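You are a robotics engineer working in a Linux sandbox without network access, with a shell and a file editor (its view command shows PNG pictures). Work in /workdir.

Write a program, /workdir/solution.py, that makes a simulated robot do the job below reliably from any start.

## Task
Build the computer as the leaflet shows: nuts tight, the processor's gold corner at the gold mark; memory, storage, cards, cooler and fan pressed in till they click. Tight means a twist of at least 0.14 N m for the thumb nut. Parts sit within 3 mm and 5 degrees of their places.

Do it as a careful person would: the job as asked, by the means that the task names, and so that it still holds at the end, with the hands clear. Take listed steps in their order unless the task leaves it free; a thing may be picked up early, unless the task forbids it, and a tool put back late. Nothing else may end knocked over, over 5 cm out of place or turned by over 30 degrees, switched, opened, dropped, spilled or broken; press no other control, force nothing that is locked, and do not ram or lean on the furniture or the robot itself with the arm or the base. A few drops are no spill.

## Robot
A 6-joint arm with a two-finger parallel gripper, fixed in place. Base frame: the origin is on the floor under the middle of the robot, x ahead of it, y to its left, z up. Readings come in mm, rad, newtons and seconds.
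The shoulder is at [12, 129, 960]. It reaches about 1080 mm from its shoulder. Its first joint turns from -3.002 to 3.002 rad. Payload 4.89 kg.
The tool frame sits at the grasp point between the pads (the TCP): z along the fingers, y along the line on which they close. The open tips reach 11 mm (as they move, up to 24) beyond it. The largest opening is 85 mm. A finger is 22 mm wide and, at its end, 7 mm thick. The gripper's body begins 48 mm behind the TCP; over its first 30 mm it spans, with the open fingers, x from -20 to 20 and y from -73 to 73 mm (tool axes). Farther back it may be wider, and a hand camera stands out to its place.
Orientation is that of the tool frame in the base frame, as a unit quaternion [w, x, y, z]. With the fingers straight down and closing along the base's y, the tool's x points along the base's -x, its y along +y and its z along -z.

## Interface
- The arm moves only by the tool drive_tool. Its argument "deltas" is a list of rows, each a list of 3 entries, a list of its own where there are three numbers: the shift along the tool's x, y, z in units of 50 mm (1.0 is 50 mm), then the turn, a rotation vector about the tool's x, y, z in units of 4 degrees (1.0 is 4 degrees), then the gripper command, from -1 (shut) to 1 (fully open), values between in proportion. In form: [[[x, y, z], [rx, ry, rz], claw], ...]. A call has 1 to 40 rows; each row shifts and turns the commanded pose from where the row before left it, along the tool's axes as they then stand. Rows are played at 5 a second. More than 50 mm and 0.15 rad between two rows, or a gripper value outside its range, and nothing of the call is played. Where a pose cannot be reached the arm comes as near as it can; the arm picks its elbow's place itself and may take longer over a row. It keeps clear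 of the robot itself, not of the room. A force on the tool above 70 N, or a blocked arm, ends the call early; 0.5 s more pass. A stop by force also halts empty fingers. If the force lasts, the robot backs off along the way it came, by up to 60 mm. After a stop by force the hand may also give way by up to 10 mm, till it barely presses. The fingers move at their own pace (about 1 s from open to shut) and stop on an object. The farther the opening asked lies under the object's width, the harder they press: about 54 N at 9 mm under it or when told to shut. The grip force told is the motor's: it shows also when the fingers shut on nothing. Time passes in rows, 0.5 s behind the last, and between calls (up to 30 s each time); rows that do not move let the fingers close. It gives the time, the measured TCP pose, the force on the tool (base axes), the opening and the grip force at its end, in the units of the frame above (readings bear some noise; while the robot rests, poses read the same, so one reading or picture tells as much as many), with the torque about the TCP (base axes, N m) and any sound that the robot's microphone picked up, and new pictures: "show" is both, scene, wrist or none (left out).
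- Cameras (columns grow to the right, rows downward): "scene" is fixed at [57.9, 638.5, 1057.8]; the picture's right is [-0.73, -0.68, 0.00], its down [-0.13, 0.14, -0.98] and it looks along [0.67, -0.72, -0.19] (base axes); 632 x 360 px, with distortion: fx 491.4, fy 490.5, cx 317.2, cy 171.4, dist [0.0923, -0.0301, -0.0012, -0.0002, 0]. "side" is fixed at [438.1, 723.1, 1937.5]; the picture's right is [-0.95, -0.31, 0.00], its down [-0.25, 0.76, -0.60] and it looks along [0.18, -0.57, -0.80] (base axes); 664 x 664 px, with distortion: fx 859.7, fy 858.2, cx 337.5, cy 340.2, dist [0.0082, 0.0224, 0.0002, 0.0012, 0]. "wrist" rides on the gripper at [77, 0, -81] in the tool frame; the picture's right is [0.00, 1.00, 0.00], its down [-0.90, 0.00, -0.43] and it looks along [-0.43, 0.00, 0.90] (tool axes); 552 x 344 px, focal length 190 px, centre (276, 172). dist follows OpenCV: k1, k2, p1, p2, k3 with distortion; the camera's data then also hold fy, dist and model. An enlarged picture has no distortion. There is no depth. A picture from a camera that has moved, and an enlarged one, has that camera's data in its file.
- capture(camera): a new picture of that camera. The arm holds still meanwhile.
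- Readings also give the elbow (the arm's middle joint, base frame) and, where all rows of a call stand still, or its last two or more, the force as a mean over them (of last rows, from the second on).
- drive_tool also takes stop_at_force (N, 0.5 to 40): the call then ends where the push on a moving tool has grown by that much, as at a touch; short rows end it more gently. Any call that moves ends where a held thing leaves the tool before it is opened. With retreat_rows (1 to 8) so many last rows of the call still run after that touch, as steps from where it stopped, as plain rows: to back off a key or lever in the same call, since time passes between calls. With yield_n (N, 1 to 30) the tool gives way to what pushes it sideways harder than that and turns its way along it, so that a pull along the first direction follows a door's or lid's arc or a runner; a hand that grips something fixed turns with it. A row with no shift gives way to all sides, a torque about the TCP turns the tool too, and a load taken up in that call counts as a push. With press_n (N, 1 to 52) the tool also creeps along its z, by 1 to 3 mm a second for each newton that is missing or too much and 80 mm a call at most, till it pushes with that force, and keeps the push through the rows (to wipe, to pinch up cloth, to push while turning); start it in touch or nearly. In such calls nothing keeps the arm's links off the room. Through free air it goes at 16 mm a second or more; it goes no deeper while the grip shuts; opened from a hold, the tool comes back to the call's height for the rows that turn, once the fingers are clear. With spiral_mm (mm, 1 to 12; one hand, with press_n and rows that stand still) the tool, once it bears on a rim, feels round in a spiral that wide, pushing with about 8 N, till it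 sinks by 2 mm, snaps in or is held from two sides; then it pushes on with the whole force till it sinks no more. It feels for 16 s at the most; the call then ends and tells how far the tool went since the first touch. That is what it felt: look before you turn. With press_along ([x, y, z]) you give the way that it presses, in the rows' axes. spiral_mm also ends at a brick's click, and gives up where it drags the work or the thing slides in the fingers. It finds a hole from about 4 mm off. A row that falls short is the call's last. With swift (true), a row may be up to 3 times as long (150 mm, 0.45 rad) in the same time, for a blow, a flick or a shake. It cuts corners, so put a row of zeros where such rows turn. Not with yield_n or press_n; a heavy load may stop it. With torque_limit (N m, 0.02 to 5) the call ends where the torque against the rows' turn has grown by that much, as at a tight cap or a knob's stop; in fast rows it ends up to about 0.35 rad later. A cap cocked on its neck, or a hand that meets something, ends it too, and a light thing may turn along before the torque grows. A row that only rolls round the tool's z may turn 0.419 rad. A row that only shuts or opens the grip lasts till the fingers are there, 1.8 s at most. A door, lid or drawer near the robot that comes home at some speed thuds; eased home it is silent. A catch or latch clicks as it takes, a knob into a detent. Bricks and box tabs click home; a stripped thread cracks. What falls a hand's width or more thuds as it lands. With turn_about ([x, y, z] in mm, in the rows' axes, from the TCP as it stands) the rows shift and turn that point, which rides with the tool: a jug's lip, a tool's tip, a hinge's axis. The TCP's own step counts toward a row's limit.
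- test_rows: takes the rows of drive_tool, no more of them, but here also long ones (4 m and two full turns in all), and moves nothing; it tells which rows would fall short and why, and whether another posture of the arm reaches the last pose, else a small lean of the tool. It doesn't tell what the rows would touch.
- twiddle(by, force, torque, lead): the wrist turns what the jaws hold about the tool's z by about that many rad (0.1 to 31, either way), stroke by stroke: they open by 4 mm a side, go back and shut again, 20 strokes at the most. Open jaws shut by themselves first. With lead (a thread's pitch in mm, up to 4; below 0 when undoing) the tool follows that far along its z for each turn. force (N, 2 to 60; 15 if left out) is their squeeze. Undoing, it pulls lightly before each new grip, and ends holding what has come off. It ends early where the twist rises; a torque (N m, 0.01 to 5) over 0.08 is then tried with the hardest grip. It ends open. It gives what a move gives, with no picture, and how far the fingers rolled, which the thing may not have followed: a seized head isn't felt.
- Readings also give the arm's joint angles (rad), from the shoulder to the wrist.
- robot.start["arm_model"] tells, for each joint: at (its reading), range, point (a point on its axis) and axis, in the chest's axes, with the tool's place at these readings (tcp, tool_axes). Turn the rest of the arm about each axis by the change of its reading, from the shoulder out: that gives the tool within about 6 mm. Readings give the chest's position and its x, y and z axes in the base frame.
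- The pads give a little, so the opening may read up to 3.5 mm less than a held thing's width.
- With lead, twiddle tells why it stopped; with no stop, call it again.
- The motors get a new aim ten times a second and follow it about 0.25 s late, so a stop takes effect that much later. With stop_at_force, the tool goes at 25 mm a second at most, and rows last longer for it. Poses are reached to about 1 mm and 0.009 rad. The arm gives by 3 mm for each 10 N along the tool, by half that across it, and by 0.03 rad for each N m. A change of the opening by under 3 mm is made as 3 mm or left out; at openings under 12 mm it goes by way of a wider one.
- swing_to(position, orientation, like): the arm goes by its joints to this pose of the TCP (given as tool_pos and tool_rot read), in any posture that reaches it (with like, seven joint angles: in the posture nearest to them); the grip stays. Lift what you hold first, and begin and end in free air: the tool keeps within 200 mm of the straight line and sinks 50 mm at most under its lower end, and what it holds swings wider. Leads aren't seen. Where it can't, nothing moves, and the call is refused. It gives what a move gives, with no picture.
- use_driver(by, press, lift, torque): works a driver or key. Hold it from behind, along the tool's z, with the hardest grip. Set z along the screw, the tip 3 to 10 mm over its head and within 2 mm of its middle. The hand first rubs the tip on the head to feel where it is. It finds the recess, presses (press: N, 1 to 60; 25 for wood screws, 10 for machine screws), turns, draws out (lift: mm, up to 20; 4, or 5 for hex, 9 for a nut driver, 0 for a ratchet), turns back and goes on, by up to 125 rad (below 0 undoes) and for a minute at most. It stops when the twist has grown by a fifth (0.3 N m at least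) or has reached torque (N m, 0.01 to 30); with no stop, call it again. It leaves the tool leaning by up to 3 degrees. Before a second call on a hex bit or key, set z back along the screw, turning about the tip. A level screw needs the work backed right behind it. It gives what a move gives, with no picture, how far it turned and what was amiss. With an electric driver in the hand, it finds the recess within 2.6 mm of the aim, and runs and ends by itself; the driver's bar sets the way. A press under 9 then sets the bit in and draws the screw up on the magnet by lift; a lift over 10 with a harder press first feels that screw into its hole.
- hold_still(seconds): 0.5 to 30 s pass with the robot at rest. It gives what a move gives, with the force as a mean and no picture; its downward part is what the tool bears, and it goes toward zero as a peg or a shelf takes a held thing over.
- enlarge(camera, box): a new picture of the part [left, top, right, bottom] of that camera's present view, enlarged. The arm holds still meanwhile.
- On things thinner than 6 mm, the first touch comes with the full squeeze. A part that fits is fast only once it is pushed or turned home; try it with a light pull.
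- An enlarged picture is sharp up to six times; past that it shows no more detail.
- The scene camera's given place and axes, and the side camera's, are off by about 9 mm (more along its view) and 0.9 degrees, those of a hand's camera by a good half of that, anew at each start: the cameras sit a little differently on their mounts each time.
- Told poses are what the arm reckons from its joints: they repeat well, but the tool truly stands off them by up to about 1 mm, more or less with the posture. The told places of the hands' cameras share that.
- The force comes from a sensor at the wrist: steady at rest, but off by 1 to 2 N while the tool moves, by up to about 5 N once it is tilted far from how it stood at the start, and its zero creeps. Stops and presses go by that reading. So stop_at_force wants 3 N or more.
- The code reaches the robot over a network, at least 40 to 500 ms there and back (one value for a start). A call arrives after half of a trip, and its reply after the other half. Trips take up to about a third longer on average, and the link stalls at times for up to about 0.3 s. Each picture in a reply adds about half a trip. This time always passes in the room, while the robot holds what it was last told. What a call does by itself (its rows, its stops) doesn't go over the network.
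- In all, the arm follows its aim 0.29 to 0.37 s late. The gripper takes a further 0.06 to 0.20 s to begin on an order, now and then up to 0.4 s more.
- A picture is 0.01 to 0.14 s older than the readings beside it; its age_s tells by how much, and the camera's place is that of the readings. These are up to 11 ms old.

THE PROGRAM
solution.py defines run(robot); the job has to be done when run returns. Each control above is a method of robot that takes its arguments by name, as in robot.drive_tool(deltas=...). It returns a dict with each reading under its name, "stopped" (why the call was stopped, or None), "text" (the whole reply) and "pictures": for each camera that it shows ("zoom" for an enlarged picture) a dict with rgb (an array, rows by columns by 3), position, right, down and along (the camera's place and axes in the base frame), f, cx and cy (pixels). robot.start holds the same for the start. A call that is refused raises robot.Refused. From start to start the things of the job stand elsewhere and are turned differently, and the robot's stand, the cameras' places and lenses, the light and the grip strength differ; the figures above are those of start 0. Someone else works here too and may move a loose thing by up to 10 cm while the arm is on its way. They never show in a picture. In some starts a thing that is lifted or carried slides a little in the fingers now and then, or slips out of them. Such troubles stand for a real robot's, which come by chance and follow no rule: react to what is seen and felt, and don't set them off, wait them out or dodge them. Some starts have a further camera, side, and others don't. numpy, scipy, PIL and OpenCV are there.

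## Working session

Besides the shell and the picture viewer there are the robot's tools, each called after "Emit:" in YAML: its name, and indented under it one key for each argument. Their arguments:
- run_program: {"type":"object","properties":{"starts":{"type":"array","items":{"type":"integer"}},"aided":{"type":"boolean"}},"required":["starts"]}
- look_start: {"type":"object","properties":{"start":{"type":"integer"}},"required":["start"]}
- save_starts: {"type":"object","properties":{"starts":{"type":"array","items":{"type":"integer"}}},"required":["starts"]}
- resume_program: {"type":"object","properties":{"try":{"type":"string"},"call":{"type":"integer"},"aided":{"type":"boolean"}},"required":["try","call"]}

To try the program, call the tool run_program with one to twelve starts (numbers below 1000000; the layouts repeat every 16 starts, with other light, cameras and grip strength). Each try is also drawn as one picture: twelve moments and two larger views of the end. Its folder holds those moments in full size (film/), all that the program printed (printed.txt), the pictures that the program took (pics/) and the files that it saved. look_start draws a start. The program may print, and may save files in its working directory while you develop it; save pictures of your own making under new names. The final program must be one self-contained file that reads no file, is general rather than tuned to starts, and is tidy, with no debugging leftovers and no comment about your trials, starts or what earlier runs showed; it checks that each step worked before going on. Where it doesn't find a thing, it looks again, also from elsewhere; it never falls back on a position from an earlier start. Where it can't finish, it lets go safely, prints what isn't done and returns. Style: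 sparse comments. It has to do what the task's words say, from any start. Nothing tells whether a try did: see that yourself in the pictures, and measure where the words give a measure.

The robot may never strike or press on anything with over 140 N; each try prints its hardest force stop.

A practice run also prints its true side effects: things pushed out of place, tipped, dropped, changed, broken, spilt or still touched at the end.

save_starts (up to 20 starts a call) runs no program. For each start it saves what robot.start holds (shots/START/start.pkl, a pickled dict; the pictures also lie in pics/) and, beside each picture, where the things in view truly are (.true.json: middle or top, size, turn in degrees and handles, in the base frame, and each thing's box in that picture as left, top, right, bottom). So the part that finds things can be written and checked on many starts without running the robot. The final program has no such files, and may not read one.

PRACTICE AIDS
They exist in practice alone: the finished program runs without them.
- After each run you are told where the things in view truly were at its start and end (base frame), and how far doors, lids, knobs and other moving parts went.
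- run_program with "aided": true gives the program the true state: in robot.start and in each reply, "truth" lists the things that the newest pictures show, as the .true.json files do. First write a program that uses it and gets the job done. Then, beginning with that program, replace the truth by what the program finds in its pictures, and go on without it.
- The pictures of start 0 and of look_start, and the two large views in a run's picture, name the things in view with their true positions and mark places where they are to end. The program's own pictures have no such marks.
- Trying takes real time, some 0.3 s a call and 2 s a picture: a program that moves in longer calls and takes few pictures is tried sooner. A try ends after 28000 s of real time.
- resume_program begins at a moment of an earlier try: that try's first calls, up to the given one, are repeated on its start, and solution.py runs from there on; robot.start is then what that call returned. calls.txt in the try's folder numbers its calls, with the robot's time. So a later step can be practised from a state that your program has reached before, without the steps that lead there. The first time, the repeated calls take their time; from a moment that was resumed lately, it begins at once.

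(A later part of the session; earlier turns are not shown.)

```bash
cd /workdir && cat src/e_bench.py src/f_grips.py
```

```text
# ---------------------------------------------------------------- what stands where

DESK_GUESS = 740.0
ROOM = (Shape().solid(-1500, 540, -265, 600, -100, -TRAY_HEIGHT).solid(535, 640, -900, 600, -100, 1500)
        .solid(-900, -470, 5, 95, -TRAY_HEIGHT, 35))
LEAFLET_LEAN = turn(X, 62 * DEG)


class Bench:
    """The parts with their poses, as far as they are known, and the search for them in pictures."""

    def __init__(self):
        self.parts = make_parts()
        self.tray, self.rack, self.board = (self.parts[name] for name in ('tray', 'rack', 'mainboard'))
        self.tray.fixed = self.rack.fixed = True
        self.scenery = []

    @property
    def desk(self):
        return DESK_GUESS if self.tray.T is None else self.tray.T[2, 3] - TRAY_HEIGHT

    def loose(self):
        return [part for part in self.parts.values() if not part.fixed]

    def others(self, *without):
        return self.scenery + [(p.shape, p.T) for p in self.parts.values() if p.T is not None and p not in without]

    def obstacles(self, *without):
        room = [] if self.tray.T is None else [(ROOM, self.tray.T)]
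        floor = Shape().solid(-2000, 2000, -2000, 2000, 0, self.desk - (0 if not room else 60))
        return np.concatenate([shape.boxes(T) for shape, T in self.others(*without) + room + [(floor, np.eye(4))]])

    def on_desk(self, point):
        if self.tray.T is None:
            return np.hypot(*point[:2]) < 1300
        x, y, _ = apply(inv(self.tray.T), point)
        return -620 < x < 540 and -300 < y < 330

    def relief(self, points, part):
        """The level distance from each point to each solid of the other things, and the solids' tops."""
        boxes = np.concatenate([shape.boxes(T) for shape, T in self.others(part)])
        offset = np.einsum('pbk,bjk->pbj', (points[:, None] - boxes[:, 0]) * (1, 1, 0), boxes[:, 1:4])
        tops = boxes[:, 0, 2] + np.abs(boxes[:, 1:4, 2] * boxes[:, 4]).sum(1)
        return np.linalg.norm(np.maximum(np.abs(offset) - boxes[:, 4], 0), axis=2), tops

    def free_spots(self, part, avoid=None):
        """The three best places on the desk for the part, with their costs."""
        local = np.array([(x, y, -TRAY_HEIGHT) for x in range(-440, 500, 15) for y in range(-220, 120, 15)])
        grid = apply(self.tray.T, local)
        room = np.min([self.relief(grid, part)[0].min(1), local[:, 1] + 255, 510 - local[:, 0], local[:, 0] + 460], 0)
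        reach = np.linalg.norm((grid - SHOULDER)[:, :2], axis=1)
        cost = np.linalg.norm((grid - part.middle)[:, :2], axis=1) / 200 + np.maximum(0, np.abs(reach - 690) - 110) / 50
        cost += np.maximum(0, part.radius + 30 - room) / 12
        if avoid is not None:
            cost += np.maximum(0, part.radius + 160 - np.linalg.norm((grid - avoid)[:, :2], axis=1)) / 10
        spots = []
        for _ in range(3):
            best = cost.argmin()
            spots.append((cost[best], grid[best]))
            cost[np.linalg.norm(grid - grid[best], axis=1) < 90] = np.inf
        return [(extra - spots[0][0], spot) for extra, spot in spots]

    def ledges(self, part, rest):
        """Places near the corners of the power supply's top where a flat part can lie and stick out."""
        supply = self.parts['power supply']
        size = np.ptp(part.shape.corners(rest), axis=0)
        if supply.T is None or supply.T[2, 2] < 0.99 or size[2] > 20 or not part.fold or part.kind == 'storage module':
            return []
        inset = np.minimum(size[:2].min() / 4, supply.shape.high[0, :2])
        return [supply.T @ flat(*(supply.shape.high[0] - (*inset, 0)) * (x, y, 1), k * np.pi / 2) @ part.resting(rest)
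                for x in ((-1, 1) if inset[0] < 17 else (0,)) for y in (-1, 1) for k in range(4)]

    def stops(self, part, avoid=None):
        """Poses in which the part can be put down, as (cost, number of its rest, pose), the cheapest first."""
        others = np.concatenate([shape.boxes(T) for shape, T in self.others(part)])
        spots, stops = self.free_spots(part, avoid), []
        for k, rest in enumerate(part.rests):
            for cost, spot in spots:
                poses = [flat(*spot, yaw_of(self.tray.T) + yaw) @ part.resting(rest) for yaw in part.yaws(rest, 12)]
                stops += [(cost + min(k, 1), k, T) for T in poses if clearance(part.shape.boxes(T), others, 8) >= 8]
            stops += [(2, -1 - k, T) for T in self.ledges(part, rest)]
        return sorted(stops, key=lambda stop: stop[0])

    def guesses(self, part, views, level):
        """Rough poses and search frames, one for each sign and each unexplained patch of the part's colour."""
        grounds = self.tray, self.rack, self.board, self.parts['pad']
        standing, all_others = self.others(part, *grounds), self.others(part)
        for rest, anchor, span in part.signs:
            height = apply(rest, anchor)[2] - part.shape.corners(rest)[:, 2].min()
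            tried = []
            for view in views:
                for middle in view.blobs(part.cue, level + height, *part.bounds):
                    if not self.on_desk(middle) or any(np.linalg.norm(middle - other) < span for other in tried):
                        continue
                    behind = view.on_level(view.project(middle[None]), level)
                    if not view.blocked(middle[None], all_others)[0] and not view.blocked(behind, standing)[0]:
                        tried.append(middle)
                        yield shift(*middle), shift(*anchor) @ inv(rest), span

    def find(self, part, views, shape=None):
        """The best fit of the part as it is laid out, anywhere in these views, or None."""
        shape, others = shape or part.shape, self.others(part)
        sectors = 8 // part.fold if part.fold else 1
        rough = []
        for place, frame, span in self.guesses(part, views, self.desk):
            spans, grain = (span, span, 0, 0, 0, np.pi / 8 if part.fold else 0), np.clip(span / 4, 1.5, 5)
            fits = [Fit(shape, place @ turn(Z, k * np.pi / 4) @ inv(frame), views, PLANAR, others, frame)
                    for k in range(sectors)]
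            rough += [(fit.search(spans, grain), grain) for fit in fits]
        best, least = None, 0.45
        for fit, grain in sorted(rough, key=lambda pair: -pair[0].score)[:8]:
            fit.search((grain, grain, 0, 0, 0, 0.08 if part.fold else 0), 1.5).refine((2, 1, 0.5))
            quality = fit.quality()
            say('    cand', part.name, fit.T[:3, 3].round(), round(fit.score, 2), round(fit.support, 2), round(fit.colour_match(), 2), fit.seen, round(quality, 2))  # dev
            if quality > least:
                best, least = fit, quality
        return best

    def find_leaflet(self, views):
        self.scenery = []
        start = self.tray.T @ shift(60, 195, -TRAY_HEIGHT) @ LEAFLET_LEAN
        fit = Fit(leaflet_shape(), start, views, (50, 50, 1e-3, 0.05, 1e-6, 1), self.others(), inv(LEAFLET_LEAN))
        fit.search((140, 65, 0, 0, 0, 0.2), 7).refine((4, 2, 1))
        say('leaflet', as_six(inv(self.tray.T) @ fit.T @ inv(LEAFLET_LEAN)), fit.support, fit.colour_match())  # dev
        self.scenery = [(fit.shape, fit.T if fit.support > 0.5 else start @ fit.frame @ shift(y=-50) @ LEAFLET_LEAN)]

    def find_rack(self, views):
        stocked = rack_shape()
        for name, place in RACK_PLACES.items():
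            stocked.include(self.parts[name].shape, place)
        fit = self.find(self.rack, views, shape=stocked)
        if fit is not None:
            self.rack.T = fit.T
            for name, place in RACK_PLACES.items():
                self.parts[name].T, self.parts[name].racked = fit.T @ shift(*place), True
        return fit

    def find_loose(self, views):
        """Looks for all that lies on the desk and has no known place."""
        pad = self.parts['pad']
        for part in self.loose():
            if part.T is None:
                fit = self.find_on_pad(views) if part.name == 'processor' and pad.T is not None else None
                if part.name in RACK_PLACES:
                    fit = self.find_in_rack(part, views)
                    part.racked = fit is not None
                fit = fit or self.find(part, views)
                if fit is not None:
                    part.T = fit.T
                say('found', part.name, None if fit is None else (as_six(fit.T), round(fit.quality(), 2)))  # dev

    def find_in_rack(self, part, views):
        if self.rack.T is None:
            return None
        T = self.rack.T @ shift(*RACK_PLACES[part.name])
        fit = Fit(part.shape, T, views, (30, 2, 1, 0.03, 1e-6, 0.02), self.others(part))
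        fit.search((30, 2, 0, 0, 0, 0), 1).refine()
        return fit if fit.quality() > 0.45 else None

    def find_on_pad(self, views):
        processor, pad = self.parts['processor'], self.parts['pad']
        fits = [Fit(processor.shape, pad.T @ flat(0, 0, PAD_HEIGHT, k * np.pi / 2), views, PLANAR, self.others(processor))
                .search((8, 8, 0, 0, 0, 0.3), 1.5).refine() for k in range(4)]
        best = max(fits, key=Fit.quality)
        return best if best.quality() > 0.45 else None

    def levels(self, point, part):
        """The heights on which a fallen part may rest around the point."""
        ring = part.radius * 0.6 * np.exp(2j * np.pi * np.arange(12) / 12)
        apart, tops = self.relief(point + np.c_[np.r_[0, ring.real], np.r_[0, ring.imag], np.zeros(13)], part)
        low, high = np.percentile(np.where(apart < 1, tops, self.desk).max(1), (20, 80))
        return [low] if high < low + 4 else [low, min(high, low + 15)]

    def seeds(self, part, views, near, radius):
        """Points around which to search for a fallen part, and how far: patches of its colour if it is small,
        else tiles all over the area."""
        if not part.fold:
            level, seeds = self.desk + 12, []
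            small = [(p.shape, p.T) for p in self.parts.values() if not p.fold and p.T is not None]
            for view in views:
                for middle in view.blobs(part.cue, level, *part.bounds):
                    if self.on_desk(middle) and not view.blocked(middle[None], small)[0]:
                        if all(np.linalg.norm(middle - other) > 10 for other, _ in seeds):
                            seeds.append((middle, 14))
            return seeds
        if near is None:
            return []
        steps = np.arange(-(radius // 40) * 40, radius + 1, 40)
        tiles = [np.r_[near[:2] + (x, y), self.desk] for x in steps for y in steps if np.hypot(x, y) <= radius]
        return [(tile, 20) for tile in tiles if self.on_desk(tile)]

    def locate(self, part, views, seeds, poses):
        """The best fit of a fallen part, lying or leaning in any way near a seed, or near one of the poses; or None."""
        others, rough = self.others(part), []
        grain = np.clip(part.radius / 12, 2, 5)
        for seed, span in seeds:
            for level in self.levels(seed, part):
                for rest in part.rests:
                    lying, yaws = part.resting(rest), part.yaws(rest, 8)
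                    spans = (span, span, 0, 0, 0, np.pi / 8 if len(yaws) > 1 else 0)
                    rough += [Fit(part.shape, flat(*seed[:2], level, yaw) @ lying, views, FREE, others, inv(lying))
                              .search(spans, grain) for yaw in yaws]
        rough = sorted(rough, key=lambda fit: -fit.score)[:10]
        rough += [Fit(part.shape, T, views, FREE, others, shift(*part.shape.middle) @ inv(pose(rotation=T[:3, :3])))
                  for T in poses]
        fits = []
        for fit in rough:
            fit.start = fit.T
            fit.search((grain, grain, 2 * grain, 0.25, 0.25, 0), grain).search((2, 2, 2, 0.05, 0.05, 0.05), 2)
            fits.append(fit.refine((2, 1, 0.5)))
            say('    cand', part.name, apply(fit.T, part.shape.middle).round(), fit.T[2, :3], round(fit.score, 2), round(fit.support, 2), round(fit.colour_match(), 2), fit.seen, round(fit.quality(), 2))  # dev
        best = max(fits, key=Fit.quality, default=None)
        return best if best is not None and best.quality() > 0.45 else None


# ---------------------------------------------------------------- where to take hold

PAD_DEPTH, TIP_ROOM = 10.0, 0.7
TILTS = (0, 8, -8, 15, -15, 22, -22, 30, -30)
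STEEP = TILTS + (38, -38, 45, -45, 52, -52, 60, -60, 68, -68)
STOP_COST, GOOD_ENOUGH, RACK_LIFT = 5.0, 8.0, 32.0


class Grip:
    """The tool's pose in a part's frame, with the fingers' ends around a point. A grip that feels is taken with the
    fingertips resting on what lies under the part; only one that seats may put the part in its place."""

    def __init__(self, point, rotation, width, gape, cost, feels=False, seats=True):
        self.point, self.width, self.gape, self.cost, self.feels, self.seats = point, width, gape, cost, feels, seats
        self.pads = shift(z=tip_reach(width) - PAD_DEPTH)
        self.T = shift(*point) @ rotation @ inv(self.pads)
        self.label = (np.round(point).astype(int).tolist(), rotation[:3, 2].round(1).tolist(), 'xyz'[np.abs(rotation[:3, 1]).argmax()])  # dev

    def between_pads(self, hold):
        """The part's pose in the tool's frame, with no other change from this grip than flat pads allow."""
        change = as_six(inv(self.pads) @ hold @ self.T @ self.pads) * (1, 0, 1, 0, 1, 0)
        return self.pads @ nudge(change) @ inv(self.T @ self.pads)

    def opening(self, angle=0.0):
        return min(FULL_OPEN, self.width + self.gape + 30 * abs(angle))


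def grips(points, width, gape, yaws=(0,), tilts=TILTS, cost=0.0, feels=False):
    """Grips from above at these points, of which the first is the best."""
    return [Grip(point, hand(yaw * DEG, tilt * DEG), width, gape,
                 cost + abs(tilt) / 15 + np.linalg.norm(np.subtract(point, points[0])) / 12, feels)
            for point in points for yaw in yaws for tilt in tilts]


def pinches(bounds, axis, gape=8.0, cost=3.0, seats=True):
    """Grips across a box, from all round the closing axis, that keep the fingertips short of its far faces."""
    low, high = np.reshape(bounds, (3, 2)).T
    middle, half, found = (low + high) / 2, (high - low) / 2, []
    for angle in np.radians(np.arange(0, 360, 15)):
        way = (np.cos(angle) * np.roll(axis, 1) + np.sin(angle) * np.roll(axis, 2)).round(6)
        ahead, aside = np.abs(way), np.sqrt(1 - way ** 2)
        tips = np.max([(PAD_DEPTH - back) * ahead + side * aside for back, side in ((0, 6), (1.7, 9.3), (5, 11))], 0)
        point = middle - np.sign(way) * np.maximum(tips + TIP_ROOM - half, 0)
        point -= way * max(0, (half / np.maximum(ahead, 1e-6)).min() - 22)
        feels = bool(np.any((half < tips + 1) & (ahead > 0.2)))
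        for y in (axis, -axis):
            rotation = pose(rotation=np.stack([cross(y, way), y, way], 1))
            found.append(Grip(point, rotation, 2 * half @ axis, gape, cost, feels, seats))
    return found


GRIPS = {
    'spacer': grips([(0, 0, 13)], 12.8, 12) + pinches((-6.4, 6.4, -6.4, 6.4, 0, 14), Y),
    'nut': [grip for tilt in TILTS for grip in grips([(0, 0, 13 + abs(tilt) / 14)], 20.8, 7, tilts=[tilt])]
    + pinches((-10.4, 10.4, -10.4, 10.4, 2, 14.8), Y, seats=False),
    'mainboard': grips([(-97.2, y, 20) for y in (4, -12, 20)], 23.8, 9, (90, -90)),
    'processor': grips([(0, 0, PAD_DEPTH + 1.2 + TIP_ROOM)], 36.4, 4.4, (0, 180), TILTS[:3], feels=True)
    + pinches((-18.6, 18.6, -22.5, 22.5, 0, 4.2), X, 6, 4, False)
    + pinches((-18.6, 18.6, -22.5, 22.5, 0, 4.2), Y, 6, 4, False)
    + [Grip((0, 21.5 * end, 2.1), turn(Z, (1 - end) * np.pi / 2) @ turn(X, np.pi / 2) @ turn(Z, roll), 4.2, 10, 4,
            seats=False) for end in (-1, 1) for roll in (0, np.pi)],
    'storage module': grips([(x, 0, z) for z in (14, 17) for x in (0, 14, -14, 28, -28)], 21.8, 8)
    + grips([(0, 0, 14)], 79.8, 6, (90,), cost=4)
    + [grip for axis in (X, Y, Z) for grip in pinches((-39.9, 39.9, -10.9, 10.9, 0, 14), axis, 6, 4, False)],
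    'memory stick': grips([(x, 0, 30) for x in (0, 15, -15, 30, -30, 42, -42)], 6.2, 9, (0,), STEEP)
    + [grip for x in (0, 30, -30) for grip in pinches((x - 36, x + 36, -3.1, 3.1, 0, 36), Z, 8, 3 + abs(x) / 20, False)],
    'graphics card': grips([(x, -7.3, z) for z in (59, 66) for x in (5, -10, 20, -25, 35, -36)], 16.3, 10, (0, 180), STEEP)
    + pinches((-40, 40, -15.5, 0.8, 0, 68), Z, seats=False) + pinches((43, 81, -15.5, 0.8, 8, 68), Z, 8, 5, False),
    'network card': grips([(x, -1.5, z) for z in (50, 44, 55) for x in (0, -9, 6)], 4.6, 9, (0, 180), STEEP)
    + pinches((-20, 15, -3.8, -0.8, 25, 53), Z, 6, 3, False) + pinches((-20, 15, -3.8, -0.8, 25, 53), X, 6, 3, False)
    + pinches((-20, 15, -3.8, 0.8, 0, 58), Z, 6, 4, False),
    'drive': grips([(x, 0, z) for z in (58, 66) for x in (0, 15, -15, 30, -30)], 7, 10, (0,), STEEP)
    + pinches((-49.8, 49.8, -3.5, 3.5, 0, 69.7), Z, seats=False),
    'power supply': grips([(0, y, 66) for y in (0, 12, -12)], 39.4, 12, (90,), STEEP)
    + pinches((-19.7, 19.7, -74.8, 74.8, 0, 81.7), Z, 4, 4, False)
    + pinches((-19.7, 19.7, -74.8, 74.8, 0, 81.7), X, seats=False),
    'cooler': grips([(0, y, 90) for y in (0, 12, -12, 24, -24)], 40, 12, (90, -90), STEEP)
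    + pinches((-20, 20, -41.4, 41.4, 60, 105), X, 8, 4, False) + pinches((-20, 20, -41.4, 41.4, 66, 105), Y, 3, 5, False),
    'fan': grips([(x, 0, 22) for x in (0, 2, -2)], 79.5, 6, (0,), STEEP)
    + pinches((-12.5, 12.5, -39.7, 39.7, -39.7, 39.7), Y, 6, 4, False)
    + pinches((-12.5, 12.5, -39.7, 39.7, -39.7, 39.7), X, 8, 4, False)}


def strain(tool, shut, width, rise, obstacles):
    """How awkward the pose is for the hand, shut or at that width: near the end of its reach, or near other things."""
    spare, roll, back = np.inf, 0.0, tool @ shift(z=-40)
    if tool[2, 2] > 0.1:
        return np.inf
    for T in (raised(tool, rise), tool, back):
        found = posture(T)
        if found is None or found[1] < 4 or abs(found[0][5]) > 2.85:
            return np.inf
        spare, roll = min(spare, found[1]), max(roll, abs(found[0][5]))
    if clearance(np.r_[robot_boxes(tool, width), hand_boxes(tool, shut)], obstacles, 1) < 0.1:
        return np.inf
    room = clearance(robot_boxes(raised(tool, 5), width), obstacles, 6)
    if room < 1 or clearance(robot_boxes(back, width), obstacles, 3) < 2:
        return np.inf
    return 0.7 * (6 - room) + 0.1 * max(0, 15 - spare) + 0.2 * roll + 2 * (1 + tool[2, 2])


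class Stance:
    """A grip on a part at one of its like poses. Where the arm can't reach a true grip, the jaws may stand askew
    by a little; the part lines up with them as it is lifted."""

    def __init__(self, grip, T, askew=np.zeros(3)):
        self.grip, self.T, self.askew, self.cost = grip, T, askew, np.inf
        self.angle = np.linalg.norm(askew)
        self.opening = grip.opening(self.angle)

    def tool(self):
        if not self.angle:
            return self.T @ self.grip.T
        point = shift(*apply(self.T, self.grip.point))
        return point @ turn(self.askew) @ inv(point) @ self.T @ self.grip.T


class Place:
    """A pose that a part has or may be given, and the best stance there for each grip. Onward is the cost of the way
    from there to the goal."""

    def __init__(self, part, T, obstacles, rise=20.0, choices=None, onward=0.0):
        self.part, self.T, self.obstacles, self.rise, self.onward = part, T, obstacles, rise, onward
        self.choices, self.stances = choices, {}

    def leeways(self, T, grip):
        """Turns by which the jaws may stand askew, with their costs."""
        axis, angles, rate = Z, (), 0
        if self.T is self.part.T and self.part.racked:
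            angles, rate = range(2, 34, 2), 0.3
        elif self.T is self.part.T and grip.seats and not grip.feels and abs((T @ grip.T)[2, 1]) < 0.5:
            axis, angles, rate = unit(cross((T @ grip.T)[:3, 1], Z)), (2, 4, 6, 8, 11, 14), 1.0
        return [(np.zeros(3), 0)] + [(axis * side * a * DEG, 1 + rate * a) for a in angles for side in (1, -1)]

    def stance(self, grip):
        if grip not in self.stances:
            best, ground = Stance(grip, self.T), self.part.shape.corners(self.T)[:, 2].min()
            for S in self.part.alike if self.choices is None or grip in self.choices else ():
                for askew, extra in self.leeways(self.T @ S, grip):
                    if extra < best.cost:
                        stance = Stance(grip, self.T @ S, askew)
                        width = stance.opening if self.choices is None else min(stance.opening, grip.width + 5)
                        tool = raised(stance.tool(), 1.5 * (grip.feels and self.choices is None))
                        if tool[2, 3] > ground - 5:
                            stance.cost = extra + strain(tool, grip.width, width, self.rise, self.obstacles)
                        best = min(best, stance, key=lambda stance: stance.cost)
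            self.stances[grip] = best
        return self.stances[grip]


@functools.cache
def usable(part):
    """The grips in which the hand keeps clear of the part itself, the best first."""
    own = part.shape.boxes(UPRIGHT)
    return [grip for grip in sorted(GRIPS[part.kind], key=lambda grip: grip.cost)
            if clearance(hand_boxes(grip.T, grip.opening()), own, 1) > 0.5]


def best_leg(start, end, least=np.inf, known=None):
    """The cost of the way from one place by the other to the goal, if under least, and the stances at both.
    The place whose stances are known best is asked first."""
    found = least, None, None
    for grip in usable(start.part):
        cost = grip.cost + end.onward
        for place in (start, end) if known is start else (end, start):
            cost += place.stance(grip).cost if cost < found[0] else 0
        if cost < found[0]:
            found = cost, start.stance(grip), end.stance(grip)
    return found


def plan(part, goal, obstacles, stops):
    """The cost and both stances of the next leg of a part's way, which may lead by up to three stops."""
    here, targets, places = Place(part, part.T, obstacles, RACK_LIFT if part.racked else 20), [goal], None
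    best = best_leg(here, goal) + (True,)
    for _ in range(3):
        if best[0] < GOOD_ENOUGH or (places and best[1] is not None):
            break
        places = places or [(STOP_COST + cost, rest, Place(part, T, obstacles)) for cost, rest, T in stops()]
        reached = {}
        for extra, rest, place in places:
            if extra < best[0] and place not in targets:
                place.onward = extra + min(best_leg(place, target, best[0] - extra)[0] for target in targets)
                if place.onward < best[0]:
                    reached.setdefault(rest, []).append(place)
                    best = min(best, best_leg(here, place, best[0], here) + (False,), key=lambda leg: leg[0])
        targets = [place for alike in reached.values() for place in sorted(alike, key=lambda p: p.onward)[:2]]
        if not targets:
            break
    say('PLAN', part.name, best[1] and (best[1].grip.label, round(best[1].angle / DEG)), round(best[0], 1), best[3])  # dev
    return best
```

```bash
cd /workdir && cat src/g_hands.py
```

```text
# ---------------------------------------------------------------- moving and looking

EMPTY_WAYS = ((125, 0), (165, 0), (165, 70), (220, 40), (220, 140), (300, 220))
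LADEN_WAYS = ((25, 0), (45, 0), (65, 0), (90, 0)) + EMPTY_WAYS


class Scout:
    """Moves the hand about the bench and keeps track of what stands where."""

    def __init__(self, robot):
        self.arm, self.bench = Arm(robot), Bench()
        self.held, self.grasp, self.hold, self.scene_known = None, None, None, False

    def load(self, T):
        return np.zeros((0, 5, 3)) if self.held is None else self.held.shape.boxes(T @ self.hold)

    def body(self, T):
        return np.r_[robot_boxes(T, self.arm.opening if self.held is None else self.grasp.width), self.load(T)]

    def cruise(self, A, B):
        """The way across. A held part keeps to a straight line, and with it over the desk."""
        if self.held is None:
            return sweep(A, B, 44)

        def place(T):
            return np.r_[apply(T @ self.hold, self.held.shape.middle)[:2], lowest(self.body(T))]

        path, a, b = sweep(A, B, 24), place(A), place(B)
        return polyline(A, *[lifted(shift(*(a + (b - a) * k / len(path) - place(T))) @ T) for k, T in enumerate(path, 1)])

    def route(self, goal):
        """Up, across above what is in the way, and down to the goal."""
        start, obstacles, desk = self.arm.aim, self.bench.obstacles(self.held), self.bench.desk
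        if gap(start, goal)[0] < 45 and gap(start, goal)[1] < 0.1 and goal[2, 3] > start[2, 3]:
            return between(start, goal)
        ways, step, dwell = (EMPTY_WAYS, 44, 1) if self.held is None else (LADEN_WAYS, 24, 2)
        first, last = (clearance(self.body(T), obstacles) for T in (start, goal))
        best, most = None, -10
        chosen = None, None, -99  # dev
        for height, pull in ways:
            try:
                tops = [lifted(T, max(0, desk + height - lowest(self.body(T)))) for T in (start, goal)]
                ends = [lifted(T, 0, pull) for T in tops]
                across = [ends[0]] * dwell + self.cruise(*ends) + [ends[1]] * dwell
            except Failed:
                continue
            path = polyline(start, tops[0], ends[0], step=step) + across + polyline(ends[1], tops[1], goal, step=step)
            if self.held is None:
                worst = min(lowest(self.body(T)) for T in across) - desk - 105
            else:
                worst = min(clearance(self.load(T), obstacles) for T in across) - 14
            if worst - height / 100 > most and followable(path):
                wanted = [min(20, first + gap(T, start)[0] / 12, last + gap(T, goal)[0] / 12) - 3 for T in path]
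                worst = min(worst, *(clearance(self.body(T), obstacles) - room for T, room in zip(path, wanted)))
                if worst - height / 100 > most:
                    best, most = path, worst - height / 100
                    chosen = height, pull, round(worst, 1)  # dev
                if worst >= 0:
                    break
        say('route', *chosen)  # dev
        if best is None:
            raise Failed('found no free way')
        return best

    def travel(self, goal):
        self.arm.glide(self.route(goal))

    def vantage(self, T):
        """The pose, moved toward the middle of the bench as far as the arm needs to stand free."""
        obstacles, inward = self.bench.obstacles(), apply(self.bench.tray.T, (50, -120, 330)) - T[:3, 3]
        for share in np.linspace(0, 1, 11):
            free = lifted(shift(*inward * share) @ T)
            if clearance(self.body(free), obstacles) > 15:
                break
        return free

    def find_tray(self):
        bench, arm = self.bench, self.arm
        for way in np.radians((-10, -45, 25, -80, 60)):
            self.travel(turn(Z, way) @ shift(480, 0, 1150) @ hand(0, 25 * DEG))
            overview = arm.look()
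            fit = bench.find(bench.tray, [arm.look(2, (u, 135)) for u in (150, 276, 402)])
            if fit is not None and fit.quality() > 0.5:
                bench.tray.T = fit.T
                return overview
        raise Failed('found no tray')

    def round_tray(self):
        """Views of the tray from several sides, which give the camera's true place on the hand."""
        middle, views = apply(self.bench.tray.T, (50, -10, 0)), []
        for spin, lean in ((140, 20), (70, 20), (0, 0), (-90, 20)):
            rotation = turn(Z, bearing(middle)) @ turn(Y, -lean * DEG) @ hand(spin * DEG)
            self.travel(lifted(shift(*middle) @ rotation @ shift(z=-190)))
            views.append(self.arm.look(1.3, (276, 172)))
        return views

    def scan(self):
        """Pictures of the whole desk."""
        tray, views = self.bench.tray.T, []
        stations = [lifted(shift(*apply(tray, (x, -150, 320))) @ hand(yaw_of(tray) + 90 * DEG, 3 * DEG))
                    for x in (-350, -100, 150, 400)]
        if gap(self.arm.aim, stations[-1])[0] < gap(self.arm.aim, stations[0])[0]:
            stations.reverse()
        for station in stations:
            self.travel(station)
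            views += [self.arm.look(2.1, (276, v)) for v in (82, 180)]
        return views

    def place_scene_camera(self):
        """Finds the fixed camera's true place from its view of the work."""
        bench, scene = self.bench, self.arm.scene
        work = bench.board if bench.board.fixed else bench.tray
        view = self.arm.watch(work.shape.corners(work.T), 50)
        scene.balance([view])
        self.scene_known |= register(view, work.shape, work.T, work.middle, 35, bench.others(work))
        scene.mount = view.mount

    def survey(self):
        bench, arm = self.bench, self.arm
        overview = self.find_tray()
        bench.find_leaflet([overview])
        close, views = self.round_tray(), self.scan()
        arm.wrist.balance(views)
        fit = Fit(bench.tray.shape, bench.tray.T, close + views, (20, 20, 5, 0.002, 0.002, 0.05))
        calibrate(fit, arm.wrist.mount)
        say('tray', as_six(fit.T), 'support', fit.support, 'mount', as_six(arm.wrist.mount))  # dev
        if fit.support < 0.6:
            raise Failed('could not measure the tray')
        bench.tray.T = fit.T
        bench.find_leaflet([overview] + views)
        bench.find_rack(views)
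        bench.find_loose(views)
        self.place_scene_camera()

    def look_at(self, part, T, margin=10.0):
        return self.arm.look_at(part.shape.corners(T), margin)

    def circle(self, point, radius, distance=190.0, spins=(100, 0, -100)):
        """Pictures of what lies within radius of the point, from several sides."""
        self.arm.opening, views = FULL_OPEN, []
        for spin in spins:
            rotation = hand(bearing(point) + spin * DEG)
            self.travel(self.vantage(shift(*point) @ rotation @ shift(25, 0, -distance)))
            views.append(self.arm.look_at(np.array([point]), radius))
        return views

    def confirm(self, part, views, span):
        """Refits a part about where it is thought to be; False if it isn't there."""
        level = inv(pose(rotation=part.T[:3, :3]))
        turning = 0.05 if part.fold or part.last is not None else 1e-6
        leaning = (0.02, 0.02) if part.last is not None else (1e-6, 1e-6)
        fit = Fit(part.shape, part.T, views, (span, span, 1, *leaning, turning), self.bench.others(part), level)
        fit.search((span, span, 0, 0, 0, turning if part.fold else 0), span / 5).refine()
        say('confirm', part.name, as_six(inv(part.T @ level) @ fit.T @ level), 'sup %.2f q %.2f' % (fit.support, fit.quality()), fit.seen)  # dev
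        there = fit.quality() > 0.5 or (fit.support > 0.7 and fit.seen > min(100, 0.15 * len(part.shape.points)))
        if there:
            part.T = fit.T
        return there

    def follow(self, thing, riders, views):
        """Moves the riders along if the views show that the thing has been pushed."""
        others = self.bench.others(thing)
        still = Fit(thing.shape, thing.T, views, (1, 1, 1e-3, 1e-6, 1e-6, 0.004), others).refine()
        moved = Fit(thing.shape, thing.T, views, PLANAR, others).search((15, 15, 0, 0, 0, 0.06), 2).refine((1.5, 1, 0.5))
        best = moved if moved.evidence(still) > still.evidence(moved) + 0.2 else still
        distance = np.abs(thing.shape.corners(best.T) - thing.shape.corners(thing.T)).max()
        say('follow', thing.name, as_six(inv(thing.T) @ best.T), 'sup %.2f %.2f' % (still.support, moved.support), best.seen)  # dev
        if best.seen > 0.25 * len(thing.shape.points) and best.support > 0.55 and distance > 1.2:
            change = best.T @ inv(thing.T)
            for rider in riders:
                rider.T = change @ rider.T

    def review(self, views):
        """Checks the things that these views show, and looks in them for the loose parts that are gone."""
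        bench = self.bench
        built = [part for part in bench.parts.values() if part.fixed and part not in (bench.rack, bench.parts['pad'])]
        self.follow(bench.board if bench.board.fixed else bench.tray, built, views)
        if bench.rack.T is None:
            bench.find_rack(views)
        else:
            self.follow(bench.rack, [bench.rack] + [part for part in bench.loose() if part.racked], views)
        for part in bench.loose():
            if part.T is not None:
                shown = max(len(view.outline(part.shape, part.T, bench.others(part))[0]) for view in views)
                if shown > 0.3 * len(part.shape.points) and not self.confirm(part, views, 4):
                    part.forget()
        bench.find_loose(views)

    def look_around(self, point):
        self.review(self.circle(np.r_[point[:2], self.bench.desk], 170, 230, (0,)))

    def look_for(self, part, places=()):
        """Searches for a missing part, near where it was last and then all over the desk. It may be in one of the places."""
        bench = self.bench
        if part.last is not None:
            middle = np.r_[part.last[:2], bench.desk + 15]
            views = self.circle(middle, 80 + part.radius)
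            log('fallen', self, part, views)  # dev
            fit = bench.locate(part, views, bench.seeds(part, views, middle, 90), places)
            if fit is not None and self.examine(part, fit.T, places):
                return self.review(views)
        views = self.scan()
        self.review(views)
        if part.T is None:
            fit = bench.locate(part, views, bench.seeds(part, views, part.last, 220), places)
            if fit is not None:
                self.examine(part, fit.T, places)

    def examine(self, part, T, places=()):
        """Takes a close look at how a part lies that is roughly at T; False if it isn't there."""
        middle = apply(T, part.shape.middle)
        views = self.circle(middle, part.radius + 15, 150)
        log('fallen', self, part, views)  # dev
        fit = self.bench.locate(part, views, [(middle, 6)], [T, *places])
        if fit is not None:
            part.T, part.last = fit.T, middle
        return fit is not None


# ---------------------------------------------------------------- taking and putting down

class Handler(Scout):
    """Takes, carries and puts down parts."""

    def come_near(self, stance):
        """Brings the open hand in line with the grip, as far back from it as there is room for."""
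        self.arm.opening, obstacles = stance.opening, self.bench.obstacles()
        for back in (95, 70, 50, 40):
            ready = stance.tool() @ shift(z=-back)
            if followable([raised(ready, 10), ready]) and clearance(self.body(ready), obstacles) > 8:
                break
        self.travel(ready)

    def advance(self, tool):
        return self.arm.line(tool, step=5, rest=1, stop_at_force=5)

    def approach(self, part, stance):
        """Comes up to the grip with a look from afar and one from near by; False if the part has gone."""
        part.T = stance.T
        self.come_near(stance)
        for back, span in ((30, 5), (6 * stance.grip.feels, 2)):
            if not self.confirm(part, [self.look_at(part, part.T)], span):
                return False
            stance.T = part.T
            if not self.advance(stance.tool() @ shift(z=-back)):
                return False
        return not stance.grip.feels or self.touch_down(part, stance)

    def touch_down(self, part, stance):
        """Rests the fingertips on what lies under the part, which tells its true height."""
        arm, tool = self.arm, stance.tool()
        sink = TIP_ROOM + 0.3 - tool[2, 2] * (tip_reach(stance.grip.width) - tip_reach(stance.opening))
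        touched = not arm.line(raised(tool, 1), raised(tool, -sink - 3), step=2, rest=1, stop_at_force=3)
        early = arm.at[2, 3] - tool[2, 3] + sink
        say('touch_down', touched, round(early, 1))  # dev
        if touched and abs(early) < 2.5:
            part.T = stance.T = raised(part.T, early)
        return early < 2.5

    def close_on(self, part, stance):
        """Shuts the jaws on the part; False if they don't find it there."""
        arm, grip = self.arm, stance.grip
        arm.grip(0)
        if arm.width < 1 or abs(arm.width - grip.width) > 4 + 25 * stance.angle:
            arm.grip(stance.opening)
            return False
        self.held, self.grasp, self.hold = part, grip, grip.between_pads(inv(arm.at) @ stance.tool() @ inv(grip.T))
        arm.settled, arm.least_width = 0, max(0.7, 0.6 * grip.width - 3)
        return True

    def take(self, part, stance):
        """Grips the part and lifts it free; False if it wasn't as expected."""
        arm = self.arm
        if not (self.approach(part, stance) and self.close_on(part, stance)):
            self.retreat()
            self.look_around(part.middle)
            return False
        obstacles = self.bench.obstacles(part)
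        heights = [h for h in (20, 30, 45) if clearance(self.load(raised(arm.at, h)), obstacles) > 2]
        height = RACK_LIFT if part.racked else min(heights, default=20)
        part.racked = False
        if not arm.line(lifted(arm.aim, height), step=10, rest=2):
            raise Failed('it could not be lifted')
        return True

    def retreat(self):
        self.arm.move(lifted(self.arm.aim @ shift(z=-40)))

    def let_go(self, gape):
        arm = self.arm
        self.held.T = arm.at @ self.hold
        self.held, arm.settled, arm.least_width = None, 0, 0
        arm.grip(self.grasp.width + gape)

    def note_loss(self):
        part, self.held, self.arm.least_width = self.held, None, 0
        part.T = self.arm.at @ self.hold
        part.forget()

    def refit_held(self, views):
        """Measures how the part sits in the jaws: as before, unless it has clearly slid."""
        part, frame = self.held, self.grasp.T @ self.grasp.pads
        others = [(shape, inv(views[0].tool) @ T) for shape, T in self.bench.others(part)]
        views = [view.from_tool() for view in views]
        fit = Fit(part.shape, self.hold, views, (0.5, 0.5, 0.4, 0.005, 0.008, 0.005), others, frame).refine()
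        slid = Fit(part.shape, self.hold, views, (5, 0.5, 5, 0.005, 0.1, 0.005), others, frame)
        slid.T = fit.T
        slid.search((9, 0, 10, 0, 0.2, 0), 1.3).refine((1.5, 1, 0.5, 0.3))
        best = slid if slid.evidence(fit) - fit.evidence(slid) > 0.25 else fit
        hold = self.grasp.between_pads(best.T)
        change = as_six(inv(self.hold @ frame) @ hold @ frame)
        clear = np.max(np.abs(change[::2]) / (2, 4 if self.grasp.feels else 2, 0.025)) > 1
        say('held', part.name, *[(as_six(inv(inv(self.grasp.T) @ frame) @ f.T @ frame) * (1, 1, 1, 1e3, 1e3, 1e3)).round(1) for f in (fit, slid)], 'sup %.2f %.2f gain %.2f' % (fit.support, slid.support, slid.evidence(fit) - fit.evidence(slid)), [len(h) for h in fit.hits], 'SLID' * int(clear))  # dev
        log('held', self, views)  # dev
        if clear:
            self.hold = hold
        part.T = self.arm.at @ self.hold
        log('truth', self)  # dev

    def bringing(self, goal, rise=0.0):
        """The tool's pose that holds the part that far above the goal, as straight as the arm's reach allows."""
        for share in np.linspace(0, 1, 5):
            tool = goal @ inv(pose(self.hold[:3, 3], blend(self.hold, inv(self.grasp.T), share)[:3, :3]))
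            if followable([raised(tool, rise + 3), tool]):
                break
        return raised(tool, rise)

    def set_down(self, goal):
        """Lowers the held part till it stands, and lets it go."""
        arm, part = self.arm, self.held
        self.travel(lifted(self.bringing(goal, 22)))
        self.refit_held([self.look_at(part, arm.at @ self.hold)])
        arm.move(lifted(self.bringing(goal, 18)))
        arm.line(self.bringing(goal, -12), step=4, rest=1, stop_at_force=4)
        self.let_go(self.grasp.gape)
        part.T = flat(*part.T[:2, 3], goal[2, 3], yaw_of(part.T @ inv(goal))) @ pose(rotation=goal[:3, :3])
        self.retreat()

    def put_away(self):
        """Puts the held part down in the nearest place that its grip allows, or else on what lies below."""
        arm, part = self.arm, self.held
        part.T, obstacles = arm.at @ self.hold, self.bench.obstacles(part)
        for _, _, T in self.bench.stops(part):
            stance = Place(part, T, obstacles).stance(self.grasp)
            if stance.cost < np.inf:
                return self.set_down(stance.T)
        arm.line(raised(arm.aim, self.bench.desk - lowest(self.body(arm.aim))), step=5, rest=1, stop_at_force=4)
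        self.let_go(self.grasp.gape)
        part.forget()
        self.retreat()

    def clear_way(self, part, goal, cost):
        """Moves a loose neighbour aside if that makes the part much easier to take; False if there is none."""
        bench = self.bench
        for other in bench.loose():
            if other is part or other.T is None or other.racked or np.linalg.norm(other.middle - part.middle) > 190:
                continue
            if plan(part, goal, bench.obstacles(part, other), lambda: bench.stops(part))[0] < cost - STOP_COST:
                obstacles, leg = bench.obstacles(other), (np.inf, None, None)
                here = Place(other, other.T, obstacles)
                for extra, _, T in bench.stops(other, part.middle):
                    if extra < leg[0]:
                        place = Place(other, T, obstacles, onward=extra)
                        leg = min(leg, best_leg(here, place, leg[0], here), key=lambda leg: leg[0])
                if leg[1] is not None:
                    if self.take(other, leg[1]):
                        self.set_down(leg[2].T)
                    return True
        return False

    def fetch(self, part, T, rise, choices):
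        """Takes the part, by way of stops if need be; returns which of its like poses at T to aim for."""
        bench = self.bench
        for _ in range(8):
            for missing in bench.loose():
                if missing.T is None:
                    self.look_for(missing, [T] * (missing is part))
            if part.T is None:
                raise Failed('it was not found')
            goal = Place(part, T, bench.obstacles(part), rise, choices)
            cost, start, end, direct = plan(part, goal, goal.obstacles, lambda: bench.stops(part))
            if cost > GOOD_ENOUGH + STOP_COST and self.clear_way(part, goal, cost):
                continue
            if start is None:
                raise Failed('found no way to grip it')
            if self.take(part, start):
                checkpoint(self, 'taken ' + part.name)  # dev
                if direct:
                    return end.T
                self.set_down(end.T)
        raise Failed('it could not be gripped')
```

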